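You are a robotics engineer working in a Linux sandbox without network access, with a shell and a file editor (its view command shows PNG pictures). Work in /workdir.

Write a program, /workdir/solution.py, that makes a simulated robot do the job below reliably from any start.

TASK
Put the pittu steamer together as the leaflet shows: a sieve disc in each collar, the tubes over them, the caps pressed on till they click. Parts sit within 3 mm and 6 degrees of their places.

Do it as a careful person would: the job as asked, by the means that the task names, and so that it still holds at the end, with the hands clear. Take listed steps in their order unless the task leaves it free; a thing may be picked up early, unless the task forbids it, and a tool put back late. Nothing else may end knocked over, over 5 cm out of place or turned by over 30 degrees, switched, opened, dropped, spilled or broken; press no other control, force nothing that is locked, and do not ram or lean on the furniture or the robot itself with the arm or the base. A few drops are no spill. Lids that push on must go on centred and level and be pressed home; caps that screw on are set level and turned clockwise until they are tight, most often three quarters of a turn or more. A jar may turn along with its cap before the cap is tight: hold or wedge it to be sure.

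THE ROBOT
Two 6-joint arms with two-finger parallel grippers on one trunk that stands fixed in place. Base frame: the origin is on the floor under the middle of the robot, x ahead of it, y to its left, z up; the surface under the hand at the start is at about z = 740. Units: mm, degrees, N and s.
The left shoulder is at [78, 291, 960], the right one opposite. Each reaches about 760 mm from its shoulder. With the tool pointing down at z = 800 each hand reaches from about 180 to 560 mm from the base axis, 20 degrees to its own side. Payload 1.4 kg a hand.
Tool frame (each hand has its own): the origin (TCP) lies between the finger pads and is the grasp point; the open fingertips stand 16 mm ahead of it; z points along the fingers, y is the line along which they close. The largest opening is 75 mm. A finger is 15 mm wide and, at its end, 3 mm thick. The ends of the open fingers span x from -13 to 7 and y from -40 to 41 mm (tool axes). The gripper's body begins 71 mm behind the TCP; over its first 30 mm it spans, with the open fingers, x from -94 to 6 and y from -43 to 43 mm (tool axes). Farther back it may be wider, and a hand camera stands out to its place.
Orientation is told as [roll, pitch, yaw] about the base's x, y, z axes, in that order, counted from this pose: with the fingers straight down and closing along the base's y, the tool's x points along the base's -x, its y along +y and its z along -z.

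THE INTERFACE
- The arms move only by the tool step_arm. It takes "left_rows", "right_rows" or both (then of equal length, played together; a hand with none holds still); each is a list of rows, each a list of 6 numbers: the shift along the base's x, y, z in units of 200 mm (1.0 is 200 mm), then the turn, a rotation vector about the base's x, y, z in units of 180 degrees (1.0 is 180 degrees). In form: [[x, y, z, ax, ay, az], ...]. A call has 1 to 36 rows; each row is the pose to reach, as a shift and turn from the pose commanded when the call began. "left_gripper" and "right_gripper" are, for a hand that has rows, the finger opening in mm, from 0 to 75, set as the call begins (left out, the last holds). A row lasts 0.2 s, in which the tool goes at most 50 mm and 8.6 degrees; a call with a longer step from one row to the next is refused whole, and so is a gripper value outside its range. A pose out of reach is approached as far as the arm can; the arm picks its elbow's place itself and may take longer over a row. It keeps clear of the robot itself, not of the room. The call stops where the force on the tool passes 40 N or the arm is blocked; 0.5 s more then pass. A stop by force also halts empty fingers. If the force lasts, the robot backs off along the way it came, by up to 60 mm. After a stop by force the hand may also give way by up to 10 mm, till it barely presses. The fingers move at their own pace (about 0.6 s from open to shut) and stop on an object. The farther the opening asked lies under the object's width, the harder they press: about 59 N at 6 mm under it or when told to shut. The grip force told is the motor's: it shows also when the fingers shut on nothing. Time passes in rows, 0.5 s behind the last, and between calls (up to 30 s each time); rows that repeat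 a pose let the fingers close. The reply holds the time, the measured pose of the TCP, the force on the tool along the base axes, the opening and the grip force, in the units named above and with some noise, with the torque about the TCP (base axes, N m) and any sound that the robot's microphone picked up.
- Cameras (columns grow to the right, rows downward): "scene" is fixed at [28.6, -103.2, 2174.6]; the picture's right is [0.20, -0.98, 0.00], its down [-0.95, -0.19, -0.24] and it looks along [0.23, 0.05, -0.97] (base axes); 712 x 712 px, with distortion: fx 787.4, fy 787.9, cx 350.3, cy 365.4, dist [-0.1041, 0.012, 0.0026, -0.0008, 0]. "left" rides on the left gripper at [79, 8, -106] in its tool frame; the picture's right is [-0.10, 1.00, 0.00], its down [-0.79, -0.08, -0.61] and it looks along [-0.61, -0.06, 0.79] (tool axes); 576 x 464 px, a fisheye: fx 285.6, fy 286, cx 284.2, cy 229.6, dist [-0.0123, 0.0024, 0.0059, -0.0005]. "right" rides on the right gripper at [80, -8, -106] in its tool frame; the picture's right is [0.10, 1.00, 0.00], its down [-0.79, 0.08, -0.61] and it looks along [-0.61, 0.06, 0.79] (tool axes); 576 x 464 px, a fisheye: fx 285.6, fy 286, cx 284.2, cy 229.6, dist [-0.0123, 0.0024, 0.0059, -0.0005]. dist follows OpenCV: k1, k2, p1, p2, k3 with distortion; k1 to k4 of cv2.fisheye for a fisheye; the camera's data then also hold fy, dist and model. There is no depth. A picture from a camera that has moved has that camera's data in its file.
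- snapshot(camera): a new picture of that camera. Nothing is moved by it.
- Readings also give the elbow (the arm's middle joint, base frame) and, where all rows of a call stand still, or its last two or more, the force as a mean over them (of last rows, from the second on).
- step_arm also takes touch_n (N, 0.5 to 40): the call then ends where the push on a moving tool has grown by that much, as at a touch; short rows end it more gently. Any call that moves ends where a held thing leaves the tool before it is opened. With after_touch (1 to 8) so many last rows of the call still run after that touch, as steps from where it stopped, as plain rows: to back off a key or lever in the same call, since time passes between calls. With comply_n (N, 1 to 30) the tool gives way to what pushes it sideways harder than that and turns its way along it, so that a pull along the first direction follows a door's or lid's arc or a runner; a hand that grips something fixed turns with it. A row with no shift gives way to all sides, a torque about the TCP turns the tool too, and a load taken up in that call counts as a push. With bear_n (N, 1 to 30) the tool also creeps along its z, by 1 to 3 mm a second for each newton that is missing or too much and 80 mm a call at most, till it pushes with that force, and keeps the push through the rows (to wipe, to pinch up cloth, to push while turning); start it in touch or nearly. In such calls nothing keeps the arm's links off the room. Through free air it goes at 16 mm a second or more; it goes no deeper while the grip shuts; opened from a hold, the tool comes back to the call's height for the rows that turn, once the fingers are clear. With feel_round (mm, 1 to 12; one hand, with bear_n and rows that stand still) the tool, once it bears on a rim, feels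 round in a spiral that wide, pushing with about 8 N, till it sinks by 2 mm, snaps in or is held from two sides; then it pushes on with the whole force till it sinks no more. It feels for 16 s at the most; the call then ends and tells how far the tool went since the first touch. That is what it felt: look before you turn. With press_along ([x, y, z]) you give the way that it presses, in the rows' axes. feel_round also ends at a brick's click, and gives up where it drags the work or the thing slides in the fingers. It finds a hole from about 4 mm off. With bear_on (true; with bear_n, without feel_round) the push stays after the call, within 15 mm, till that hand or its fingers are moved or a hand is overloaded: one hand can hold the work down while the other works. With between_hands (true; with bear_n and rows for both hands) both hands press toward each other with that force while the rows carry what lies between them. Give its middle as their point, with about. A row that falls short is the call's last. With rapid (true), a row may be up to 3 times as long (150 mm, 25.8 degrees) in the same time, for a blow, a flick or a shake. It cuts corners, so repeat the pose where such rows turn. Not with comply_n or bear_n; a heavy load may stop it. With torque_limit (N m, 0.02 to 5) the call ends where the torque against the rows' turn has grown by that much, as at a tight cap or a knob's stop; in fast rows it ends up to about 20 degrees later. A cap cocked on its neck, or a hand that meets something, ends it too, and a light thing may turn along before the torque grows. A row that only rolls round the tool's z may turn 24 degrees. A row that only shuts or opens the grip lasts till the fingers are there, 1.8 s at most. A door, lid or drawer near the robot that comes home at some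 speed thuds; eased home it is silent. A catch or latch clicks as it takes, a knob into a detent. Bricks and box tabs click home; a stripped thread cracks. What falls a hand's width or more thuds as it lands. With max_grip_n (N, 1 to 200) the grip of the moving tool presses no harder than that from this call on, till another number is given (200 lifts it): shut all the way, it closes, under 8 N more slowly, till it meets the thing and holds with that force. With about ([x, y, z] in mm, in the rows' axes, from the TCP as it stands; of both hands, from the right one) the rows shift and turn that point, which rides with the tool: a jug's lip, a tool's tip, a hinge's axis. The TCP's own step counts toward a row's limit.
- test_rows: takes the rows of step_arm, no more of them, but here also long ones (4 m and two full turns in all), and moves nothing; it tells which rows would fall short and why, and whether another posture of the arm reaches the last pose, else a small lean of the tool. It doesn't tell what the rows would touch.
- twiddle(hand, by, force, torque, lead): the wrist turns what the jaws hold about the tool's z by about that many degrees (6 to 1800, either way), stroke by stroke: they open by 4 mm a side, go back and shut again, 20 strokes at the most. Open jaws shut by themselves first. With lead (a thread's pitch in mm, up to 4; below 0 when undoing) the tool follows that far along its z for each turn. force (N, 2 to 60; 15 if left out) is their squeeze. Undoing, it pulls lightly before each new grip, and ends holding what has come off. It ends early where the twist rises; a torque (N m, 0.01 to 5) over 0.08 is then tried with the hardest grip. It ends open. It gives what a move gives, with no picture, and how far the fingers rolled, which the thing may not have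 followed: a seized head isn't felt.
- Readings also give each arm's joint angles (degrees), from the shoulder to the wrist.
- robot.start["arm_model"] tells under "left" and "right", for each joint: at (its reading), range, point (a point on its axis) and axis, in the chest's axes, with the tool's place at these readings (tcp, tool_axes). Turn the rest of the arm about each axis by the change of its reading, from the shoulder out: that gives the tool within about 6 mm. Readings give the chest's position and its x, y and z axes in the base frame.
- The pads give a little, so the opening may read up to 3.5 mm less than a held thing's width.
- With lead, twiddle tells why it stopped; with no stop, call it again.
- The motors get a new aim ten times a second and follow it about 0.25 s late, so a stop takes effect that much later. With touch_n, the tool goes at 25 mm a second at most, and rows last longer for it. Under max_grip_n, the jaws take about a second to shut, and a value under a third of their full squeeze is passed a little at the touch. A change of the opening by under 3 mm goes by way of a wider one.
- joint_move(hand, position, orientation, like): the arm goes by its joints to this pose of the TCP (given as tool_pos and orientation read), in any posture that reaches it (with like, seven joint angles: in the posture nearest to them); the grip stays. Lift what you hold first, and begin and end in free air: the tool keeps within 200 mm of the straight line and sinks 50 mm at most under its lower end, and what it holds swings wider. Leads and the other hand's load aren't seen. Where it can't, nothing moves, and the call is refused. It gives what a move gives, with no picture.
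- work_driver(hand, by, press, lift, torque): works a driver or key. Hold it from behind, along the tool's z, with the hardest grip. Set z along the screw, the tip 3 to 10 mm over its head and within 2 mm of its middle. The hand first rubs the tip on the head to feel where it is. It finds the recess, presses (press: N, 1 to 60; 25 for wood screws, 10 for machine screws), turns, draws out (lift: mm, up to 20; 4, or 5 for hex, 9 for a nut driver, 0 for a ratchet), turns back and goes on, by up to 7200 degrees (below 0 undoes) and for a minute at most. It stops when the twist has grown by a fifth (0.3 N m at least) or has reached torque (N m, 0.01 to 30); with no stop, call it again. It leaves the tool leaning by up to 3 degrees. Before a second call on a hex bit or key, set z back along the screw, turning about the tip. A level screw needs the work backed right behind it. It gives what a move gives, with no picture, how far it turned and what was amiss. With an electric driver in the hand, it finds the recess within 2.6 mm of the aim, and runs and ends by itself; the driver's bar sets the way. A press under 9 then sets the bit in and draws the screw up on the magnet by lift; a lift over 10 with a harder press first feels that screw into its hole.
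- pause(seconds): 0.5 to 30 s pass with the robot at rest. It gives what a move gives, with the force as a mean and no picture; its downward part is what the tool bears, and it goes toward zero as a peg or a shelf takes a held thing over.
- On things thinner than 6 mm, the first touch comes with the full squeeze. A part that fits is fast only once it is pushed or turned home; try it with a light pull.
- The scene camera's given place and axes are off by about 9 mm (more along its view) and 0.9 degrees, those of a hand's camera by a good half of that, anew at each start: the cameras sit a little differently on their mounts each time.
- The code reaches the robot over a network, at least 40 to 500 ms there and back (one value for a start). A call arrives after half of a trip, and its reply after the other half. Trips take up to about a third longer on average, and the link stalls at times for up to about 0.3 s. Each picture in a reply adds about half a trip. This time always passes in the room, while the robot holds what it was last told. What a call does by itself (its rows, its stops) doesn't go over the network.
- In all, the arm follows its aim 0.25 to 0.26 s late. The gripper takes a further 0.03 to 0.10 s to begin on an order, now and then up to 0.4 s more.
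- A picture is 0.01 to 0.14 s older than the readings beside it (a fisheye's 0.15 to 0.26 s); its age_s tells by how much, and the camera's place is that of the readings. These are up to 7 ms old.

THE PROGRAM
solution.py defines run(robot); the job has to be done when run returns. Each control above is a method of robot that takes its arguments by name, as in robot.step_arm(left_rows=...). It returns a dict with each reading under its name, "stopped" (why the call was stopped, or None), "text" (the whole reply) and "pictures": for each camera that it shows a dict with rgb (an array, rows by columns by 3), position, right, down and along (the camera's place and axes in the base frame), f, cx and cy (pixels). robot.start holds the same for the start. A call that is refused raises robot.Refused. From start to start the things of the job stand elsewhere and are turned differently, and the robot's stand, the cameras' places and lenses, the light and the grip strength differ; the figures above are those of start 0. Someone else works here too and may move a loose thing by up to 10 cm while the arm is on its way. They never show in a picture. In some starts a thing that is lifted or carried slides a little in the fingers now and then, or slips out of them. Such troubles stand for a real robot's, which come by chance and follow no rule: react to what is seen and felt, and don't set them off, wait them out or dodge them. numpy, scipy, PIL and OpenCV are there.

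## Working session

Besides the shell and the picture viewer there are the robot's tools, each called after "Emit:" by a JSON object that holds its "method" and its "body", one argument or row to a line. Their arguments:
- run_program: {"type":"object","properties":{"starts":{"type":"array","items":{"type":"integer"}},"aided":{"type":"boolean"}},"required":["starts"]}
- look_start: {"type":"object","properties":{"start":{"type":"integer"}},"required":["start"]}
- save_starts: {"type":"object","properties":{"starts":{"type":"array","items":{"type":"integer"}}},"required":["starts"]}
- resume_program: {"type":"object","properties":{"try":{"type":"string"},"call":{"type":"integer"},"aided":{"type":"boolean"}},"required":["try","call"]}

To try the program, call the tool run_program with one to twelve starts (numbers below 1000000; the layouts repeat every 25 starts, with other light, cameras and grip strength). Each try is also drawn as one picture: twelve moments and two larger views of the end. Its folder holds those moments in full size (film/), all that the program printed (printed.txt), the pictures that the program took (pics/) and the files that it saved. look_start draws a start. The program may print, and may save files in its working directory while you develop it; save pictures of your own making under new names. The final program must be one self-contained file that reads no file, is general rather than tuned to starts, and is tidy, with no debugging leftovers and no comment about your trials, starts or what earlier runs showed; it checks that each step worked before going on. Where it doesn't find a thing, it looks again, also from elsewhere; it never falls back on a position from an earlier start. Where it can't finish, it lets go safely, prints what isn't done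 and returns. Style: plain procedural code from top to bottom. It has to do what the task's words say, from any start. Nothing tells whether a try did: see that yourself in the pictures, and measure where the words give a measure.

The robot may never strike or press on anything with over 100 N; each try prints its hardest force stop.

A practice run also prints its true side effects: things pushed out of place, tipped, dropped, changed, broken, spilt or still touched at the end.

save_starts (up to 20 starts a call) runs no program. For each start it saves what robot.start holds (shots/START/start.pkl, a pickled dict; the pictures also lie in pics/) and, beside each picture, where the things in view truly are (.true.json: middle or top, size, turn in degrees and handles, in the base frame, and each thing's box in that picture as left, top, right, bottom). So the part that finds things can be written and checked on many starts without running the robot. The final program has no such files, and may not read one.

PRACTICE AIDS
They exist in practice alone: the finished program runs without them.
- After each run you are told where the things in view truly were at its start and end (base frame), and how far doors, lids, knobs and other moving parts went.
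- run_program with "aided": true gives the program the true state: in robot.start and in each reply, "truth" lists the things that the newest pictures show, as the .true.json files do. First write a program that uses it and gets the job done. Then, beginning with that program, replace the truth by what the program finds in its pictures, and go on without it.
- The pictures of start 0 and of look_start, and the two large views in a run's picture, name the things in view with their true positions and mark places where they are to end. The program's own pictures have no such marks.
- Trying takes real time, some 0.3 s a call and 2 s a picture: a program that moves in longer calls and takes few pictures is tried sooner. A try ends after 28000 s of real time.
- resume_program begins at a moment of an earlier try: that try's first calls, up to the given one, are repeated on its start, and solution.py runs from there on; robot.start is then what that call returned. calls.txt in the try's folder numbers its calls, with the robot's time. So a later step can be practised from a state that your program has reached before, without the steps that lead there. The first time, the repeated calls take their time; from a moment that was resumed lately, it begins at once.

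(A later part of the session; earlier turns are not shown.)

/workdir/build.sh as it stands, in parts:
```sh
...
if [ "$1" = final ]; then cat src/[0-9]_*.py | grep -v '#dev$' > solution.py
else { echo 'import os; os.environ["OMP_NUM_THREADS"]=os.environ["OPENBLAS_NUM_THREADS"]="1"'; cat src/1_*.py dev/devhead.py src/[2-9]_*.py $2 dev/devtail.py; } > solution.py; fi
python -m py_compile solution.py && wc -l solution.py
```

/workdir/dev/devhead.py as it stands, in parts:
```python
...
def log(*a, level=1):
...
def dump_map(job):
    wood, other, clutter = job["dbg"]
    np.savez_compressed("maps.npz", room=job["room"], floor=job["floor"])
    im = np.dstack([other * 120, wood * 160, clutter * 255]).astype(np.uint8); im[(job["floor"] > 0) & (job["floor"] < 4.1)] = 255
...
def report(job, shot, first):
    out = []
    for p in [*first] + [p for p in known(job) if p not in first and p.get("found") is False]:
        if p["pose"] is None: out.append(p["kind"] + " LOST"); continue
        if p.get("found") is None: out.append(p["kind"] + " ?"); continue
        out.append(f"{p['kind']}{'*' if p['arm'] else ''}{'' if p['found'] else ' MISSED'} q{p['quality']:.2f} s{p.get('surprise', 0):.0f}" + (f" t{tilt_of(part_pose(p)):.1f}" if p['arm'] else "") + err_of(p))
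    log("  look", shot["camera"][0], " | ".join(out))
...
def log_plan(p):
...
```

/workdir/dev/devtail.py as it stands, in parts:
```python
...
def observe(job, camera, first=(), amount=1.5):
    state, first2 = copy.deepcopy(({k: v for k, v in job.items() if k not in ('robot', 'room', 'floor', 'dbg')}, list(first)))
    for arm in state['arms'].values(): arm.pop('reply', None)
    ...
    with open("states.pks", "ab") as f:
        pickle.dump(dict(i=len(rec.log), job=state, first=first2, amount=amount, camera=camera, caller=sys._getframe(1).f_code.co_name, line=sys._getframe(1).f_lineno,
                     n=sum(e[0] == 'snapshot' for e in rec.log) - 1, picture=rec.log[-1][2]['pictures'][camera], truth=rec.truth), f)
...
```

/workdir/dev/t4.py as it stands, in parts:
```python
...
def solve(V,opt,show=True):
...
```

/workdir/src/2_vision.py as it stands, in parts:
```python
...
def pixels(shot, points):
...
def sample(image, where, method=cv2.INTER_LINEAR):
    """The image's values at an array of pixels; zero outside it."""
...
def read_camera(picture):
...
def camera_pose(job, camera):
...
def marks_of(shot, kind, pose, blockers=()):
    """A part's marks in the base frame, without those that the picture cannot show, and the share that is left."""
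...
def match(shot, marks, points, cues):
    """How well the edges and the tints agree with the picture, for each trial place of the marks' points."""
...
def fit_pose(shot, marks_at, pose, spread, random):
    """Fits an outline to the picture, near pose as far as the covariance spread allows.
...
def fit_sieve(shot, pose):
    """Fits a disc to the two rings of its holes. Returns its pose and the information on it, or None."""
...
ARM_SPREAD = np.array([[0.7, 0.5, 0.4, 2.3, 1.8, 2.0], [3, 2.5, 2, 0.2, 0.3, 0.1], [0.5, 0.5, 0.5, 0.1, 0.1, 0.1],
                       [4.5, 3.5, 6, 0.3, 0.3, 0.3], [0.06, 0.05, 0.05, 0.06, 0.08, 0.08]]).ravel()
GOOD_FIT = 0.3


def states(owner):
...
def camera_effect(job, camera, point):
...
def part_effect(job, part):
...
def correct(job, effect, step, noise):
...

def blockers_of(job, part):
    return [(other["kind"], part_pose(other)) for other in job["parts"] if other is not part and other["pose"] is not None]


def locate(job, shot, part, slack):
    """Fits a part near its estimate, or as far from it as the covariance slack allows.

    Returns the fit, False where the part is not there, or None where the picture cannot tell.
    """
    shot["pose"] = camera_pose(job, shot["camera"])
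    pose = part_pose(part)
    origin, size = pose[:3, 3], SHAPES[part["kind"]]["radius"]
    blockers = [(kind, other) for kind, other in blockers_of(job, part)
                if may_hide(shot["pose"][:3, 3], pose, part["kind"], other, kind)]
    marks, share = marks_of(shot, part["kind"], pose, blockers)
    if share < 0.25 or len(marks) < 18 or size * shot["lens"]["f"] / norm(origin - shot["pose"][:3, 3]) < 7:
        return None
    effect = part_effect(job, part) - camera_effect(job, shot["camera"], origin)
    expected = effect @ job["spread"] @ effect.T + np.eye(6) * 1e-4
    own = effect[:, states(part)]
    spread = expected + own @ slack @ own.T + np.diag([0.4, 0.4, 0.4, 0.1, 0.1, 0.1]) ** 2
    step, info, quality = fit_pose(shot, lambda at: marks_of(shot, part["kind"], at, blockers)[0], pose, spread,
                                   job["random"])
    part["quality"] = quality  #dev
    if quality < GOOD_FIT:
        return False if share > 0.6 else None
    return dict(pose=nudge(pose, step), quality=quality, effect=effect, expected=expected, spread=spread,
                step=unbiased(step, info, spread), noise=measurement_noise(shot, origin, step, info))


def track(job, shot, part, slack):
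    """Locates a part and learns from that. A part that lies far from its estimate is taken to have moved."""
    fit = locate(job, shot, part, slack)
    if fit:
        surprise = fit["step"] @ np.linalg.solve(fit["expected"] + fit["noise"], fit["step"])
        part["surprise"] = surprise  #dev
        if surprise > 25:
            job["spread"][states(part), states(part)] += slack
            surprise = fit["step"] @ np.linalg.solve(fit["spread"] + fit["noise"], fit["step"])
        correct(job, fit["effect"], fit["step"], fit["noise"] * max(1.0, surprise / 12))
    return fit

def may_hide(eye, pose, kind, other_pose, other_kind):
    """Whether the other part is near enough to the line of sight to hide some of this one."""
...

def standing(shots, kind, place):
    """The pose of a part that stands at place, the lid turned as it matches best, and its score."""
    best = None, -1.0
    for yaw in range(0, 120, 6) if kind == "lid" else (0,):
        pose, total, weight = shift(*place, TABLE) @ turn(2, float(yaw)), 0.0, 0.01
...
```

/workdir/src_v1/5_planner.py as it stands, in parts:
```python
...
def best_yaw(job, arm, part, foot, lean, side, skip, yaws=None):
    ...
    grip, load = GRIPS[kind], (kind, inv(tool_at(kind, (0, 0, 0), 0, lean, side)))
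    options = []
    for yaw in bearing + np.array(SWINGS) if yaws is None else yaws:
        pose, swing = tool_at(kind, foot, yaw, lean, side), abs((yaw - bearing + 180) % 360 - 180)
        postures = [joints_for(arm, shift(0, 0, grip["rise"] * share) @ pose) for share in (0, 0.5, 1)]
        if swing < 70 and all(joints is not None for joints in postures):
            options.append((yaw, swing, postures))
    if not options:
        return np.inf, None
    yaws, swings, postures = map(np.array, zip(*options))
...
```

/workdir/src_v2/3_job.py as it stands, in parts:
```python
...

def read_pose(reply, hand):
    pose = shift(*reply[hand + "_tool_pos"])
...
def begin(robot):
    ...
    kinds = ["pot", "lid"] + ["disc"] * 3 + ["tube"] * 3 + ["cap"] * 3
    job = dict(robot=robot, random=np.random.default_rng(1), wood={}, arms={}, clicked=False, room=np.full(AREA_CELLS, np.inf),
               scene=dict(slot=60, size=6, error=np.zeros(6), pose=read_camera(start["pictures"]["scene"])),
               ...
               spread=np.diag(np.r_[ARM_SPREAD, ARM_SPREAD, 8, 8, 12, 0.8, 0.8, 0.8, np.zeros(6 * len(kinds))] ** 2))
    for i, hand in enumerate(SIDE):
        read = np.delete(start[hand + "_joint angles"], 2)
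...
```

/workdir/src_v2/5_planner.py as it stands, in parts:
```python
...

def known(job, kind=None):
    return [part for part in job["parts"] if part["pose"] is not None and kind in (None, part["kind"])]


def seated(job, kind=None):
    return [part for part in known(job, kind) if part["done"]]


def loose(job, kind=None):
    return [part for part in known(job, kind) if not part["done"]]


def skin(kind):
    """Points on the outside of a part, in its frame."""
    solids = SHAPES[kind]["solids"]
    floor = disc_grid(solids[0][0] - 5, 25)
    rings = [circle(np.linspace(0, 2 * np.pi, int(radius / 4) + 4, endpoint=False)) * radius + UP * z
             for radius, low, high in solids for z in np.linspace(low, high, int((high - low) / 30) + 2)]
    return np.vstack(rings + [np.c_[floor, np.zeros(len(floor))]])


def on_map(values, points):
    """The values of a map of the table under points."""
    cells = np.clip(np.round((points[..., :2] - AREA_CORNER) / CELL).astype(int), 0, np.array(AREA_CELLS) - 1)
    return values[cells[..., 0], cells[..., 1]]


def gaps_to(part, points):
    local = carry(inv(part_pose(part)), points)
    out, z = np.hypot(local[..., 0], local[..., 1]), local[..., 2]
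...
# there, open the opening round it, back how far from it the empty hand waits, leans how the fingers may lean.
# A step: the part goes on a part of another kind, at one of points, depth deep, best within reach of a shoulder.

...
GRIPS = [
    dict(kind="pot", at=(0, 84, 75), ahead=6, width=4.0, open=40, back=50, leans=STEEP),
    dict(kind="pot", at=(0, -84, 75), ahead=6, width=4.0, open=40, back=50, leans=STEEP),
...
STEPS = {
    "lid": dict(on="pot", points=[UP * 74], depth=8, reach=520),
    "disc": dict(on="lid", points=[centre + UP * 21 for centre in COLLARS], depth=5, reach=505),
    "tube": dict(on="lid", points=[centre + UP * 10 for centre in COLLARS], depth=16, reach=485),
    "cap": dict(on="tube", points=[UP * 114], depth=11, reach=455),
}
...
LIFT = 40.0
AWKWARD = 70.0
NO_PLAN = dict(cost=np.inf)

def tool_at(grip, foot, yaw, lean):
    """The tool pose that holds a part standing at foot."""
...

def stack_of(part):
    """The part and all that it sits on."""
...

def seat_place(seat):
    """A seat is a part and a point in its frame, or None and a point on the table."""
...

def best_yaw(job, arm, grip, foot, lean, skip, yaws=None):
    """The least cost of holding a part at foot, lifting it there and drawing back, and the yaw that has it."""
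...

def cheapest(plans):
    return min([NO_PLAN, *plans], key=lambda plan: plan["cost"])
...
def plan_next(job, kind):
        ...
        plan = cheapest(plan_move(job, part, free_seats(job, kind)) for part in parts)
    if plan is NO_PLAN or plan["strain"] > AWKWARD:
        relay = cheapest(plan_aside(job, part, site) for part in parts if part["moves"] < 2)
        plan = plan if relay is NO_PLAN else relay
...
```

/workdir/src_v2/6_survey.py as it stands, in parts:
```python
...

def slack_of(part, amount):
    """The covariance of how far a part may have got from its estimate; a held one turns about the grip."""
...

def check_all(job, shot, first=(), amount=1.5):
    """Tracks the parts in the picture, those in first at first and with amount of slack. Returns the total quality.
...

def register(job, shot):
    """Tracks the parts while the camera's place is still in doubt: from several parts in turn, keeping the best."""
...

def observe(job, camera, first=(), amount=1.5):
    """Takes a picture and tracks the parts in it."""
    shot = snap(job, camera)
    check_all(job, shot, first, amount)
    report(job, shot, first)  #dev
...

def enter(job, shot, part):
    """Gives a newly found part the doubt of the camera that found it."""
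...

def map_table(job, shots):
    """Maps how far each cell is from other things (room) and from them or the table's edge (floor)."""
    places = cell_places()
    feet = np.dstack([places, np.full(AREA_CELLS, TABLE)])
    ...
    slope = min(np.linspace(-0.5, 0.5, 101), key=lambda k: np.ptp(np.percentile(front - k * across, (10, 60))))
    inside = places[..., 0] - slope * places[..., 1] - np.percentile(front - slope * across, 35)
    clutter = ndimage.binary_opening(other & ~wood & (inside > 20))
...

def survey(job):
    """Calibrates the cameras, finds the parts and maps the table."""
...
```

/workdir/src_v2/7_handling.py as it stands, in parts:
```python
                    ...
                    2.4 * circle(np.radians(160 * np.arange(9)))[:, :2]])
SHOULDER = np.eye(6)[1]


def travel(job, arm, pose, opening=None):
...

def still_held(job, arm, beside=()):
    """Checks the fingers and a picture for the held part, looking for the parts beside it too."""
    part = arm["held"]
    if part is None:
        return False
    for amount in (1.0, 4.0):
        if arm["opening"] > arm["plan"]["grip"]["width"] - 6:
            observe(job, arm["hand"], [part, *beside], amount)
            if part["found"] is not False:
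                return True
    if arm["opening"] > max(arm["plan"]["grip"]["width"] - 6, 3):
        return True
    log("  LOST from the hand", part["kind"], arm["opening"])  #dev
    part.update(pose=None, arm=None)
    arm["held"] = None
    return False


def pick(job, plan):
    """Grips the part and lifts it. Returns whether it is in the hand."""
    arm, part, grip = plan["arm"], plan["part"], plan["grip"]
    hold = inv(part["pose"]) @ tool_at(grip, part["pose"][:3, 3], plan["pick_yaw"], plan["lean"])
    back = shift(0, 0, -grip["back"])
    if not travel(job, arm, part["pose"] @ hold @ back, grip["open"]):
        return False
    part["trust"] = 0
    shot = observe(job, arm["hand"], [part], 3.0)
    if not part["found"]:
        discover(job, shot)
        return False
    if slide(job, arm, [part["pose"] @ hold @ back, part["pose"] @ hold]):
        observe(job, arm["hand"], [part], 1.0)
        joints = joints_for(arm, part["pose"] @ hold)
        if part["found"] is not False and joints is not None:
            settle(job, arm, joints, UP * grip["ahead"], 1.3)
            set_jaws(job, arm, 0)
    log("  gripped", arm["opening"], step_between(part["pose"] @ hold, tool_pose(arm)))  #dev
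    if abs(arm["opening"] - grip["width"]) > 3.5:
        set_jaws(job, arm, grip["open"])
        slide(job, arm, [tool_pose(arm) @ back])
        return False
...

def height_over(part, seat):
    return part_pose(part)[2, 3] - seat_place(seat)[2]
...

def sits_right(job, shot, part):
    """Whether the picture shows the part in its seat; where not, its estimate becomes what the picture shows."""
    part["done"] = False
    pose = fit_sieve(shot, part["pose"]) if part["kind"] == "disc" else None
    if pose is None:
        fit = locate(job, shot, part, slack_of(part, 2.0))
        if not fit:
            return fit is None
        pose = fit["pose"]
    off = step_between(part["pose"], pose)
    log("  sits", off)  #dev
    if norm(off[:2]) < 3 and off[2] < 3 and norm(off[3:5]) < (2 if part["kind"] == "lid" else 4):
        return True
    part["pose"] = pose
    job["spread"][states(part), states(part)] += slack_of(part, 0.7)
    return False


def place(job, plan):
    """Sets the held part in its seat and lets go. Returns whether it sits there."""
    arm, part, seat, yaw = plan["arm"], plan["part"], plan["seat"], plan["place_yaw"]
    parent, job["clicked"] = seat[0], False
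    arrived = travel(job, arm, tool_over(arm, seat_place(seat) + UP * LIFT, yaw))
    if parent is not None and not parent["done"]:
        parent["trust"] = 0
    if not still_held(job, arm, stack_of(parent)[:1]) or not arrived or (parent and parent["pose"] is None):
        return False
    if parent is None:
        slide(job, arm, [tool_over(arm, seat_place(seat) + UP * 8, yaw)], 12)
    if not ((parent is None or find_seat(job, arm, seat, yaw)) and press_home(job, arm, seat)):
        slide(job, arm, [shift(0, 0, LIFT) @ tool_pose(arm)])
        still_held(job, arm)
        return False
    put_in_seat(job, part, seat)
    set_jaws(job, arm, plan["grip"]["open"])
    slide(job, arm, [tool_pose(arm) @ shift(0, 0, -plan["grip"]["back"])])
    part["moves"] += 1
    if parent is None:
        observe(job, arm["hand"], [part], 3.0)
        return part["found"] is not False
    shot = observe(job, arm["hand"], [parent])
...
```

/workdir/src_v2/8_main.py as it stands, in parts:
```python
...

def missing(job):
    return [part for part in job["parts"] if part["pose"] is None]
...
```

View /workdir/view/a.png

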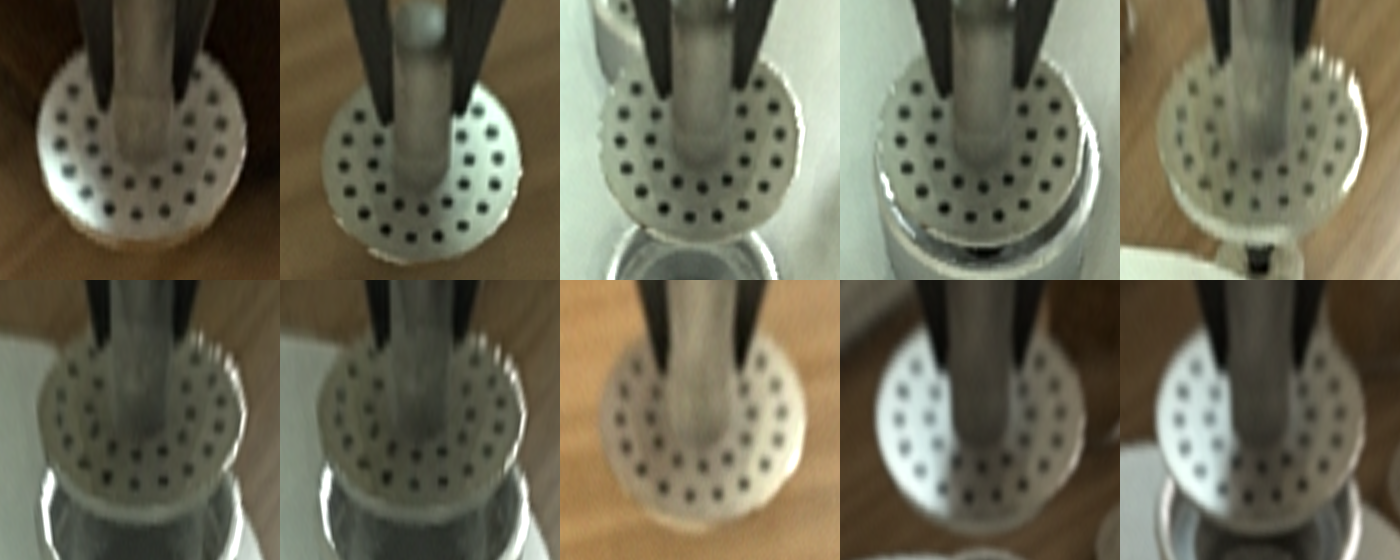

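```bash
cd /workdir && python - <<'EOF'
def edit(p, pairs):
    s=open(p).read()
    for a,b in pairs:
        if isinstance(a,tuple):
            i=s.index(a[0]); j=s.index(a[1],i) if a[1] else len(s); s=s[:i]+b+s[j:]
        else:
            assert s.count(a)==1,(p,a,s.count(a)); s=s.replace(a,b)
    open(p,'w').write(s)

edit('src/2_vision.py',[
("GOOD_FIT = 0.3\n","GOOD_FIT, CLEAR_FIT = 0.3, 0.55\n"),
(("def blockers_of","def may_hide"),'''def blockers_of(job, part):
    return [(other["kind"], part_pose(other)) for other in known(job) if other is not part]


def slack_of(part, amount):
    """The covariance of how far a part may have got from its estimate; a held one slides and turns between the pads."""
    turning, little = 2.0 * (part["kind"] == "lid"), min(amount, 2.0) / amount
    if part["arm"] is not None:
        swing = lever(UP * part["arm"]["plan"]["grip"]["ahead"], part["pose"][:3, 3])
        rolling = 2.5 if part["kind"] == "pot" else 0.4
        return swing @ np.diag([1.0, 0.3 * little, 1.0, rolling * little, 1.2, 0.4 * little]) ** 2 @ swing.T * amount**2
    if part["seat"] is None:
        return np.diag([1.0, 1.0, 0.0, 0.0, 0.0, turning]) ** 2 * amount**2
    if part["done"]:
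        return np.diag([0.6, 0.6, 0.2 * little, 0.3 * little, 0.3 * little, turning / 2]) ** 2 * amount**2
    return np.diag([1.0, 1.0, 1.5 * little, 1.5 * little, 1.5 * little, turning]) ** 2 * amount**2


def shows_hole(shot, pose):
    """Whether the dark hole of a collar shows where a disc at pose would cover it."""
    hole, rim = disc_grid(3, 1.5), circle(np.arange(12) * np.pi / 6) * 23 + UP * 4
    light = [sample(shot["colour"][..., 0], pixels(shot, carry(pose, points)))
             for points in (np.c_[hole, np.full(len(hole), -11.0)], rim)]
    log("  hole", round(np.median(light[0]) / np.median(light[1]), 2), level=2)  #dev
    return np.median(light[0]) < 0.25 * np.median(light[1])


def locate(job, shot, part, amount):
    """Fits a part near its estimate, with so much slack.

    Returns the fit, False where the part is not there, or None where the picture cannot tell.
    """
    shot["pose"] = camera_pose(job, shot["camera"])
    pose, kind, slack = part_pose(part), part["kind"], slack_of(part, amount)
    origin, eye = pose[:3, 3], shot["pose"][:3, 3]
    blockers = [(other, at) for other, at in blockers_of(job, part) if may_hide(eye, pose, kind, at, other)]
    marks, share = marks_of(shot, kind, pose, blockers)
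    if share < 0.25 or len(marks) < 18 or SHAPES[kind]["radius"] * shot["lens"]["f"] / norm(origin - eye) < 7:
        return None
    effect = part_effect(job, part) - camera_effect(job, shot["camera"], origin)
    expected = effect @ job["spread"] @ effect.T + np.eye(6) * 1e-4
    own = effect[:, states(part)]
    spread = expected + own @ slack @ own.T + np.diag([0.4, 0.4, 0.4, 0.1, 0.1, 0.1]) ** 2
    step, info, quality = fit_pose(shot, lambda at: marks_of(shot, kind, at, blockers)[0], pose, spread, job["random"])
    measured = unbiased(step, info, spread)
    sieve = kind == "disc" and norm(origin - eye) < 250 and fit_sieve(shot, nudge(pose, step))
    if sieve:
        step = measured = step_between(pose, sieve[0])
        info, quality = sieve[1], 0.9
    elif kind == "disc" and part["seat"]:
        return False if share > 0.7 and shows_hole(shot, pose) else None
    part["quality"] = quality  #dev
    if quality < (GOOD_FIT if amount < 4 else CLEAR_FIT - 0.1):
        return False if share > 0.6 else None
    return dict(pose=nudge(pose, step), quality=quality, effect=effect, expected=expected, spread=spread, slack=slack,
                step=measured, noise=measurement_noise(shot, origin, step, info))


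def track(job, shot, part, amounts):
    """Locates a part, with more and more slack till the fit is clear, and learns from that.

    A part that lies far from its estimate is taken to have moved. Returns what locate does.
    """
    fit = locate(job, shot, part, amounts[0])
    for amount in amounts[1:]:
        if fit is False or fit and fit["quality"] < CLEAR_FIT:
            trial = locate(job, shot, part, amount)
            fit = trial if trial and trial["quality"] > (fit and fit["quality"]) + 0.1 else fit
    if fit:
        surprise = fit["step"] @ np.linalg.solve(fit["expected"] + fit["noise"], fit["step"])
        part["surprise"], part["quality"] = surprise, fit["quality"]  #dev
        if surprise > 25:
            job["spread"][states(part), states(part)] += fit["slack"]
            surprise = fit["step"] @ np.linalg.solve(fit["spread"] + fit["noise"], fit["step"])
        correct(job, fit["effect"], fit["step"], fit["noise"] * max(1.0, surprise / 12))
    return fit


'''),
("def standing(shots, kind, place):",'''def on_wood(shot, kind, place):
    """Whether the table shows round a part at place, unlike round a drawing or a thing beyond its edge."""
    ring = circle(np.arange(24) * np.pi / 12) * (SHAPES[kind]["radius"] + 12) + (*place, TABLE)
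    spots = pixels(shot, ring)[sample(shot["mask"], pixels(shot, ring)) > 0.99]
    return (sample(shot["cues"], spots)[:, 2] > -0.7).sum() > 0.3 * len(spots)


def standing(shot, kind, place):'''),
(("    best = None, -1.0\n",None),'''    options = []
    for yaw in range(0, 120, 6) if kind == "lid" else (0,):
        pose = shift(*place, TABLE) @ turn(2, float(yaw))
        marks = marks_of(shot, kind, pose)[0]
        trials = marks[:, :3] + np.c_[disc_grid(4, 2), np.zeros(13)][:, None]
        options.append((pose, match(shot, marks, trials, shot["cues"]).max() if len(marks) >= 14 else 0.0))
    return max(options, key=lambda option: option[1])
'''),
])

edit('src/3_job.py',[
("def read_pose(reply, hand):",'''def known(job, kind=None):
    return [part for part in job["parts"] if part["pose"] is not None and kind in (None, part["kind"])]


def seated(job, kind=None):
    return [part for part in known(job, kind) if part["done"]]


def loose(job, kind=None):
    return [part for part in known(job, kind) if not part["done"]]


def missing(job, kind=None):
    return [part for part in job["parts"] if part["pose"] is None and kind in (None, part["kind"])]


def stack_of(part):
    """The part and all that it sits on."""
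    return [] if part is None else [part] + stack_of(part["seat"] and part["seat"][0])


def give_up(part):
    """Notes that it is not known any more where the part is."""
    if part["arm"] is not None:
        part["arm"]["held"] = None
    part.update(pose=None, arm=None, seat=None, done=False)


def read_pose(reply, hand):'''),
(('    job = dict(robot=robot','    for i, hand in enumerate(SIDE)'),'''    parts = [dict(kind=kind, slot=66 + 6 * i, size=6, pose=None, arm=None, seat=None, done=False, moves=0, failed=[])
             for i, kind in enumerate(kinds)]
    job = dict(robot=robot, parts=parts, arms={}, random=np.random.default_rng(1), wood={}, clicked=False,
               clutter=np.zeros(AREA_CELLS, bool), inside=np.full(AREA_CELLS, np.inf),
               scene=dict(slot=60, size=6, error=np.zeros(6), pose=read_camera(start["pictures"]["scene"])),
               spread=np.diag(np.r_[ARM_SPREAD, ARM_SPREAD, 8, 8, 12, 0.8, 0.8, 0.8, np.zeros(6 * len(kinds))] ** 2))
'''),
])

edit('src/5_planner.py',[
(("def known(job","def skin"),""),
(("def stack_of","def seat_place"),""),
("# A step: the part goes on a part of another kind, at one of points, depth deep, best within reach of a shoulder.",
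 "# A step: the part goes on a part of another kind, at one of points, depth deep, from so far over it, and best\n# within reach of a shoulder. A hold: the tool's pose in the frame of the upright part, for a yaw of zero."),
("width=4.0","width=4.4"),
("depth=8, reach","depth=8, over=45, reach"),("depth=5, reach","depth=5, over=40, reach"),("depth=16, reach","depth=16, over=68, reach"),("depth=11, reach","depth=11, over=42, reach"),
(("def tool_at(","def seat_place"),'''def tool_at(hold, foot, yaw):
    """The tool pose that holds a part standing at foot."""
    return shift(*foot) @ turn(2, float(yaw)) @ hold


def present_hold(arm):
    back = inv(arm["held"]["pose"])
    return turn(2, -np.degrees(np.arctan2(-back[0, 1], back[1, 1]))) @ back


def height_of_arrival(kind, seat):
    return LIFT if seat[0] is None else STEPS[kind]["over"]


'''),
(("def best_yaw(","def cheapest"),'''def best_yaw(job, way, foot, lift, skip, yaws=None):
    """The least cost of holding a part at foot, lifting it there and drawing back, and the yaw that has it."""
    arm, grip = way["arm"], way["grip"]
    bearing, options = bearing_of(arm["hand"], foot), []
    for yaw in bearing + np.array(SWINGS) if yaws is None else yaws:
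        pose, swing = tool_at(way["hold"], foot, yaw), abs((yaw - bearing + 180) % 360 - 180)
        stations = [pose, shift(0, 0, lift) @ pose] + [pose @ shift(0, 0, -grip["back"] * k) for k in (0.5, 1)]
        postures = [joints_for(arm, station) for station in stations if swing < 70]
        if postures and all(joints is not None for joints in postures):
            options.append((yaw, swing, postures))
    if not options:
        return np.inf, None
    yaws, swings, postures = map(np.array, zip(*options))
    laden = clearance(job, arm, postures[:, :2].reshape(-1, 6), grip["open"], (grip["kind"], inv(way["hold"])), skip)
    empty = clearance(job, arm, postures[:, 2:].reshape(-1, 6), grip["open"], None, skip)
    gaps = np.minimum(laden, empty).reshape(-1, 2).min(1)
    costs = (0.15 * swings + 0.3 * abs(way["lean"] - 20) + np.maximum(62 - postures[..., 2].min(1), 0) ** 2 / 40
             + np.maximum(ROOMY - gaps, 0) ** 2 / 20 + np.where(gaps < TIGHT, np.inf, 0))
    return costs.min(), yaws[costs.argmin()]


def ways_to_hold(job, part):
    return [dict(part=part, arm=arm, grip=grip, lean=lean,
                 hold=aim(grip["at"], 0.0, float(lean)) @ shift(0, 0, -grip["ahead"]))
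            for arm in job["arms"].values() for grip in GRIPS if grip["kind"] == part["kind"] for lean in grip["leans"]]


def ways_to_grip(job, part):
    """Each way to grip a part, with its cost. The lid is gripped by a collar, across the line to its middle."""
    if part["arm"] is not None:
        return [dict(part["arm"]["plan"], cost=0.0, hold=present_hold(part["arm"]))]
    ways, heading = ways_to_hold(job, part), np.degrees(np.arctan2(part["pose"][1, 0], part["pose"][0, 0]))
    for way in ways:
        yaws = heading - 90 * np.sign(way["grip"]["at"][1]) + np.arange(3) * 120 if part["kind"] == "lid" else None
        way["cost"], way["pick_yaw"] = best_yaw(job, way, part["pose"][:3, 3], LIFT, stack_of(part), yaws)
        way["cost"] += 15 * part["failed"].count((way["arm"]["hand"], way["lean"])) + 5 * len(part["failed"])
    return sorted(ways, key=lambda way: way["cost"])


def strain_at(job, way, seat):
    """The cost of setting the part down in seat, and the yaw for it. Flat fingers hide a seat from their camera."""
    cost, yaw = best_yaw(job, way, seat_place(seat), height_of_arrival(way["part"]["kind"], seat),
                         [way["part"]] + stack_of(seat[0]) + seated(job, "disc"))
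    return cost + (4 * max(way["lean"] - 39, 0) if seat[0] else 0), yaw


def plan_move(job, part, seats):
    """The cheapest way to bring part to one of seats, a list of (seat, its own cost), in one go."""
    best = NO_PLAN
    for way in ways_to_grip(job, part):
        for seat, extra in seats:
            if way["cost"] + extra < best["cost"]:
                strain, yaw = strain_at(job, way, seat)
                if way["cost"] + extra + strain < best["cost"]:
                    best = dict(way, cost=way["cost"] + extra + strain, strain=strain, seat=seat, place_yaw=yaw)
    return best


'''),
("AWKWARD = 70.0","AWKWARD = 40.0"),
('''    if plan is NO_PLAN or plan["strain"] > AWKWARD:
''','''    if plan is NO_PLAN or plan["strain"] > AWKWARD and plan["strain"] > AWKWARD + min(
            strain_at(job, way, plan["seat"])[0] for way in ways_to_hold(job, plan["part"])):
'''),
])

edit('src/6_survey.py',[
(("def slack_of","def register"),'''def check_all(job, shot, first=()):
    """Tracks the parts in the picture, those in first at first and farther afield. Returns the total quality.

    A loose part that is missed more often than seen is given up.
    """
    covered = [part["seat"][0] for part in known(job, "lid") if part["seat"]] + seated(job, "disc")
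    total = 0.0
    for part in sorted(known(job), key=lambda part: (part not in first, part["arm"] is None)):
        amounts = (1.0,) if part not in first else (2.5, 10.0) if part["arm"] is None else (1.0, 4.0, 12.0)
        fit = None if part in covered else track(job, shot, part, amounts)
        part["seen"] = fit and True  #dev
        if fit is not None:
            part["found"] = bool(fit) if part in first else part["found"]
            part["trust"] = min(part["trust"] + 1, 2) if fit else part["trust"] - 1
            total += fit and fit["quality"]
        if part["trust"] < 0 and part["arm"] is None and not part["done"]:
            give_up(part)
    shot["pose"] = camera_pose(job, shot["camera"])
    return total


'''),
(("def observe","def enter"),'''def observe(job, camera, first=()):
    """Takes a picture and tracks the parts in it."""
    shot = snap(job, camera)
    check_all(job, shot, first)
    report(job, shot, first)  #dev
    return shot


def look_for(job, arm, parts):
    """Looks for the parts with the arm's camera, then with the other's. Each is found, not there, or not in sight."""
    for part in parts:
        part["found"] = None
    shot = observe(job, arm["hand"], parts)
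    unseen = [part for part in known(job) if part in parts and not part["found"]]
    if unseen:
        observe(job, "left" if arm["hand"] == "right" else "right", unseen)
    return shot


def discover(job, shot):
    """Searches the whole picture for the parts that are missing."""
    for kind in (kind for kind in SURE if missing(job, kind)):
        scores, counts = score_map(shot, kind, blockers_of(job, None))
        for other in known(job):
            apart = SHAPES[other["kind"]]["radius"] + SHAPES[kind]["radius"] - 12
            scores[norm(cell_places() - part_pose(other)[:2, 3], axis=2) < apart] = 0
        peaks = best_cells(scores * (counts > 0.3), len(missing(job, kind)) + 5, 1.6 * SHAPES[kind]["radius"])
        candidates = [standing(shot, kind, place) for place, score in peaks
                      if score > 0.25 and on_wood(shot, kind, place)]
        for pose, score in sorted(candidates, key=lambda candidate: -candidate[1]):
            if missing(job, kind) and score > SURE[kind]:
                part = missing(job, kind)[0]
                part.update(pose=pose, trust=0, found=True)
                enter(job, shot, part)
                log("found", shot["camera"], kind, pose[:2, 3], round(score, 2))  #dev
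                if not track(job, shot, part, (2.0,)):
                    give_up(part)
    measure_room(job)


'''),
(("def map_table","    places = cell_places()"),'''def measure_room(job):
    """Maps how far each cell is from other things (room), and from them or the table's edge (floor).

    A small thing on the map that has turned out to be a part is struck from it.
    """
    blobs = ndimage.label(job["clutter"])[0]
    for part in (part for part in loose(job) if part["arm"] is None):
        blob = blobs == on_map(blobs, part["pose"][:2, 3])
        if blob.sum() * CELL**2 < 12 * SHAPES[part["kind"]]["radius"] ** 2:
            job["clutter"] = job["clutter"] & ~blob
    job["room"] = ndimage.distance_transform_edt(~job["clutter"]) * CELL
    job["floor"] = np.minimum(job["room"], job["inside"])


def map_table(job, shots):
    """Maps the things on the table that are no parts, and its front edge."""
'''),
(('    inside = places[..., 0] - slope',"def survey"),'''    job["inside"] = places[..., 0] - slope * places[..., 1] - np.percentile(front - slope * across, 35)
    clutter = ndimage.binary_opening(other & ~wood & (job["inside"] > 20))
    blobs = ndimage.label(clutter)[0]
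    job["clutter"] = clutter & (np.bincount(blobs.ravel())[blobs] > 40)
    job["dbg"] = wood, other, clutter  #dev
    measure_room(job)


'''),
])

edit('src/7_handling.py',[
(("def still_held","def height_over"),'''def still_held(job, arm, beside=()):
    """Checks the fingers for the held part, and looks for it and the parts beside it. Returns the picture, or None."""
    if arm["opening"] < EMPTY:
        log("  LOST from the hand", arm["held"]["kind"], arm["opening"])  #dev
        give_up(arm["held"])
        return None
    return look_for(job, arm, [arm["held"], *beside])


def pick(job, plan):
    """Grips the part and lifts it. Returns whether it is in the hand."""
    arm, part, grip = plan["arm"], plan["part"], plan["grip"]
    hold = inv(part["pose"]) @ tool_at(plan["hold"], part["pose"][:3, 3], plan["pick_yaw"])
    back = shift(0, 0, -grip["back"])
    if not travel(job, arm, part["pose"] @ hold @ back, grip["open"]):
        return False
    part.update(trust=0, found=None)
    shot = observe(job, arm["hand"], [part])
    if part["found"] is False:
        discover(job, shot)
        return False
    if slide(job, arm, [part["pose"] @ hold @ back, part["pose"] @ hold]):
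        part["trust"] = 1
        observe(job, arm["hand"], [part])
        joints = joints_for(arm, part["pose"] @ hold)
        if part["found"] is not False and joints is not None:
            settle(job, arm, joints, UP * grip["ahead"], 1.3)
            set_jaws(job, arm, 0)
    log("  gripped", arm["opening"], step_between(part["pose"] @ hold, tool_pose(arm)))  #dev
    if abs(arm["opening"] - grip["width"]) > 3.5 or arm["opening"] < EMPTY:
        set_jaws(job, arm, grip["open"])
        slide(job, arm, [tool_pose(arm) @ back])
        return False
    take_hold(job, plan)
    slide(job, arm, [shift(0, 0, LIFT) @ tool_pose(arm)])
    return still_held(job, arm) is not None


def tool_over(arm, place, yaw):
    """The tool pose, facing yaw, that has the held part upright at place."""
    return tool_at(present_hold(arm), place, yaw)


'''),
("SHOULDER = np.eye(6)[1]\n","SHOULDER = np.eye(6)[1]\nEMPTY = 2.0\n"),
(("def sits_right",None),'''def sits_right(job, shot, part):
    """Checks in the picture that the part is in its seat; where not, its estimate becomes what the picture shows."""
    part["done"] = False
    fit = locate(job, shot, part, 2.0)
    if fit is False and part["kind"] == "disc":
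        give_up(part)
    if not fit:
        part["done"] = fit is None
        return part["done"]
    off = step_between(part["pose"], fit["pose"])
    log("  sits", part["kind"], off)  #dev
    part["done"] = bool(norm(off[:2]) < 3 and off[2] < 3 and norm(off[3:5]) < (2 if part["kind"] == "lid" else 4))
    if not part["done"]:
        part["pose"] = fit["pose"]
        job["spread"][states(part), states(part)] += slack_of(part, 0.7)
    return part["done"]


def arrive(job, plan):
    """Carries the held part to over its seat. Returns whether the part, the seat and a disc in it are as expected."""
    arm, part, seat = plan["arm"], plan["part"], plan["seat"]
    parent, foot = seat[0], seat_place(seat)
    arrived = travel(job, arm, tool_over(arm, foot + UP * height_of_arrival(part["kind"], seat), plan["place_yaw"]))
    if parent is not None:
        parent["trust"] = 0
    shot = still_held(job, arm, stack_of(parent)[:1])
    if shot is None or not arrived or parent is None:
        return shot is not None and arrived
    if parent["pose"] is None or (False in (parent["found"], part["found"]) and len(part["failed"]) < 2):
        return False
    return all(sits_right(job, shot, disc) for disc in seated(job, "disc")
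               if part["kind"] == "tube" and norm(disc["pose"][:3, 3] - foot) < 20 and len(disc["failed"]) < 4)


def place(job, plan):
    """Sets the held part in its seat and lets go. Returns whether it sits there."""
    arm, part, seat, yaw = plan["arm"], plan["part"], plan["seat"], plan["place_yaw"]
    parent, job["clicked"] = seat[0], False
    if not arrive(job, plan):
        return False
    if parent is None:
        slide(job, arm, [tool_over(arm, seat_place(seat) + UP * 8, yaw)], 12)
    if not ((parent is None or find_seat(job, arm, seat, yaw)) and press_home(job, arm, seat)):
        slide(job, arm, [shift(0, 0, LIFT) @ tool_pose(arm)])
        if arm["held"] is not None:
            still_held(job, arm)
        return False
    put_in_seat(job, part, seat)
    set_jaws(job, arm, plan["grip"]["open"])
    slide(job, arm, [tool_pose(arm) @ shift(0, 0, -plan["grip"]["back"])])
    part.update(moves=part["moves"] + 1, found=None)
    shot = observe(job, arm["hand"], [parent or part])
    if parent is None:
        return part["found"] is not False
    if job["clicked"] or len(part["failed"]) > 3:
        return True
    return sits_right(job, shot, part)
'''),
])

edit('src/8_main.py',[
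(("def missing",None),'''def follow_steamer(job, shot):
    """Finds the steamer as a whole after it has been shifted."""
    lid, built = seated(job, "lid")[0], known(job, "pot") + seated(job)

    def marks_at(pose):
        solids = [(part["kind"], pose @ inv(lid["pose"]) @ part["pose"]) for part in built]
        return np.vstack([marks_of(shot, *solid, [other for other in solids if other is not solid])[0]
                          for solid in solids])

    step, _, quality = fit_pose(shot, marks_at, lid["pose"], np.diag([35, 35, 0.1, 0.1, 0.1, 8]) ** 2, job["random"])
    log("  steamer", step, round(quality, 2))  #dev
    if quality > CLEAR_FIT - 0.1:
        move, effect = nudge(lid["pose"], step) @ inv(lid["pose"]), np.zeros((len(job["spread"]), 6))
        for part in built:
            part["pose"] = move @ part["pose"]
        for part in built:
            effect[states(part)] = lever(lid["pose"][:3, 3], part["pose"][:3, 3])
        job["spread"] += effect @ slack_of(lid, 5.0) @ effect.T


def search(job):
    """Looks for what is missing with the cameras of the empty hands."""
    for hand, arm in job["arms"].items():
        for view in VIEWS:
            postures = [joints_for(arm, shift(-back, 0, rise) @ view_pose(hand, view))
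                        for rise, back in ((0, 0), (30, 0), (50, 40), (70, 80))]
            clear = [joints for joints in postures if joints is not None and clearance(job, arm, joints[None], 75) > 25]
            if missing(job) and arm["held"] is None and clear and travel(job, arm, tool_pose(arm, clear[0]), 75):
                discover(job, observe(job, hand))
        park(job)


def take_stock(job):
    """Clears the view, checks where everything stands, and looks for what is missing."""
    park(job)
    for lid in seated(job, "lid"):
        lid["found"] = None
    shot = observe(job, "scene", seated(job, "lid"))
    if any(lid["found"] is False for lid in seated(job, "lid")):
        follow_steamer(job, shot)
    for disc in seated(job, "disc"):
        if all(norm(disc["pose"][:2, 3] - tube["pose"][:2, 3]) > 20 for tube in known(job, "tube")):
            sits_right(job, shot, disc)
    discover(job, shot)
    search(job)


def assemble(job):
    """Seats the parts in the leaflet's order, as far as it can."""
    for _ in range(40):
        take_stock(job)
        kind = next((part["kind"] for part in job["parts"][1:] if not part["done"]), None)
        if kind is None or not known(job, "pot") or not loose(job, kind):
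            return
        plan = plan_next(job, kind)
        log_plan(plan)  #dev
        if plan is NO_PLAN:
            return
        arm, part = plan["arm"], plan["part"]
        if not ((arm["held"] is part or pick(job, plan)) and place(job, plan)):
            log("FAILED", part["kind"])  #dev
            part["failed"].append((arm["hand"], plan["lean"]))


def empty_hands(job):
    """Sets down what a hand still holds: on a free spot, else straight under the hand."""
    for arm in job["arms"].values():
        plan = NO_PLAN if arm["held"] is None else plan_aside(job, arm["held"], np.zeros(2))
        if plan is not NO_PLAN:
            place(job, plan)
        if arm["held"] is not None and on_map(job["inside"], part_pose(arm["held"])[:2, 3]) > 30:
            slide(job, arm, [shift(0, 0, TABLE - part_pose(arm["held"])[2, 3]) @ tool_pose(arm)], 8, free=False)
            set_jaws(job, arm, 75)
            give_up(arm["held"])
            slide(job, arm, [tool_pose(arm) @ shift(0, 0, -80)])


def run(robot):
    job = begin(robot)
    try:
        survey(job)
        dump_map(job)  #dev
        assemble(job)
    except robot.Refused as refusal:
        print("The robot refused a move:", refusal)
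    empty_hands(job)
    park(job)
    undone = [part["kind"] for part in job["parts"][1:] if not part["done"]]
    print("Not in place: " + ", ".join(undone) if undone else "The steamer is put together.")
'''),
])
edit('dev/devhead.py',[('''[*first] + [p for p in known(job) if p not in first and p.get("found") is False]''','''[*first] + [p for p in job["parts"] if p not in first and p.get("seen") is False]'''),
('''out.append(p["kind"] + " LOST"); continue''','''out.append(p["kind"] + " GIVENUP"); p["seen"] = None; continue'''),
('''if p.get("found") is None''','''if p.get("seen") is None'''),("if p['found'] else","if p['seen'] else"),("{p['quality']:.2f}","{p.get('quality', 0):.2f}"),
('np.savez_compressed("maps.npz", room=job["room"], floor=job["floor"])','np.savez_compressed("maps.npz", room=job["room"], floor=job["floor"], inside=job["inside"], clutter=job["clutter"])')])
edit('dev/devtail.py',[("first=(), amount=1.5","first=()"),("first, amount)","first)"),("amount=amount, ",""),("'floor', 'dbg'","'floor', 'dbg', 'inside', 'clutter'")])
open('dev/ed.py','w').write('''def edit(p, pairs):
    s=open(p).read()
    for a,b in pairs:
        if isinstance(a,tuple):
            i=s.index(a[0]); j=s.index(a[1],i) if a[1] else len(s); s=s[:i]+b+s[j:]
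        else:
            assert s.count(a)==1,(p,a,s.count(a)); s=s.replace(a,b)
    open(p,'w').write(s)
''')
EOF
./build.sh dev; cat dev/t16.py
```

```text
1792 solution.py
from lib import *
import lib
def log(*a,**k): pass
lib.log=log
def world(s):
    class R: pass
    r=R(); r.start=start_of(s); job=begin(r); P=cell_places(); clutter=np.zeros(AREA_CELLS,bool); xs=[]
    for t in things_of(s):
        if t['name'] in KIND:
            p=[p for p in job['parts'] if p['kind']==KIND[t['name']] and p['pose'] is None]
            if p: p[0].update(pose=shift(*t['centre'][:2],TABLE)@turn(2,t['yaw']+90.),trust=2); xs.append(t['centre'][0]-t['size'][0]/2)
    pot=known(job,'pot')[0]['pose'][:2,3]
    far=max([p['pose'][0,3]+SHAPES[p['kind']]['radius'] for p in known(job) if abs(p["pose"][1,3]-pot[1])<200+SHAPES[p["kind"]]["radius"]])
    clutter|=(P[...,0]>far+35)&(abs(P[...,1]-pot[1])<200); clutter|=(P[...,1]<-590)|(P[...,1]>560)
    job['room']=ndimage.distance_transform_edt(~clutter)*CELL; job['floor']=np.minimum(job['room'],P[...,0]-(min(xs)-15))
    for arm in job['arms'].values(): arm['read']=REST.copy()
    return job
def sim(s):
    job=world(s); out=[f"{s}: pot {known(job,'pot')[0]['pose'][:2,3].round()} n={len(known(job))}"]; t=time.time()
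    for n in range(25):
        kind=next((k for k in STEPS if loose(job,k)),None)
        if kind is None: break
        p=plan_next(job,kind)
        if p['cost']==np.inf: out.append('STUCK '+kind+str([(q['pose'][:2,3].round(),[(w['arm']['hand'][0],w['lean'],round(w['cost'],0) if w['cost']<1e9 else None) for w in ways_to_grip(job,q)[:4]]) for q in loose(job,kind)])); break
        part=p['part']; place=seat_place(p['seat'])
        q=joints_for(p['arm'],tool_at(p['grip'],place,p['place_yaw'],p['lean']))
        out.append(f"{part['kind']}{'' if p['seat'][0] is not None else '>%d,%d'%tuple(place[:2])} {p['arm']['hand'][0]}{p['lean']} {p['cost']-p['strain']:.0f}+{p['strain']:.0f}"+(f" J{q[2]:.0f}" if q[2]<60 else ''))
        part['pose']=shift(*place)@turn(2,p['place_yaw']-p['pick_yaw'])@shift(*-part['pose'][:3,3])@part['pose']
        part['seat']=p['seat'] if p['seat'][0] is not None else None; part['moves']+=1; part['done']=part['seat'] is not None
    print(' | '.join(out),f'{time.time()-t:.0f}s',flush=True)
if __name__=='__main__':
    from multiprocessing import Pool
    Pool(2).map(sim,[int(a) for a in sys.argv[1:]] or range(25),1)Traceback (most recent call last):
  File "<stdin>", line 148, in <module>
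  File "<stdin>", line 7, in edit
AssertionError: ('src/5_planner.py', 'width=4.0', 2)
```

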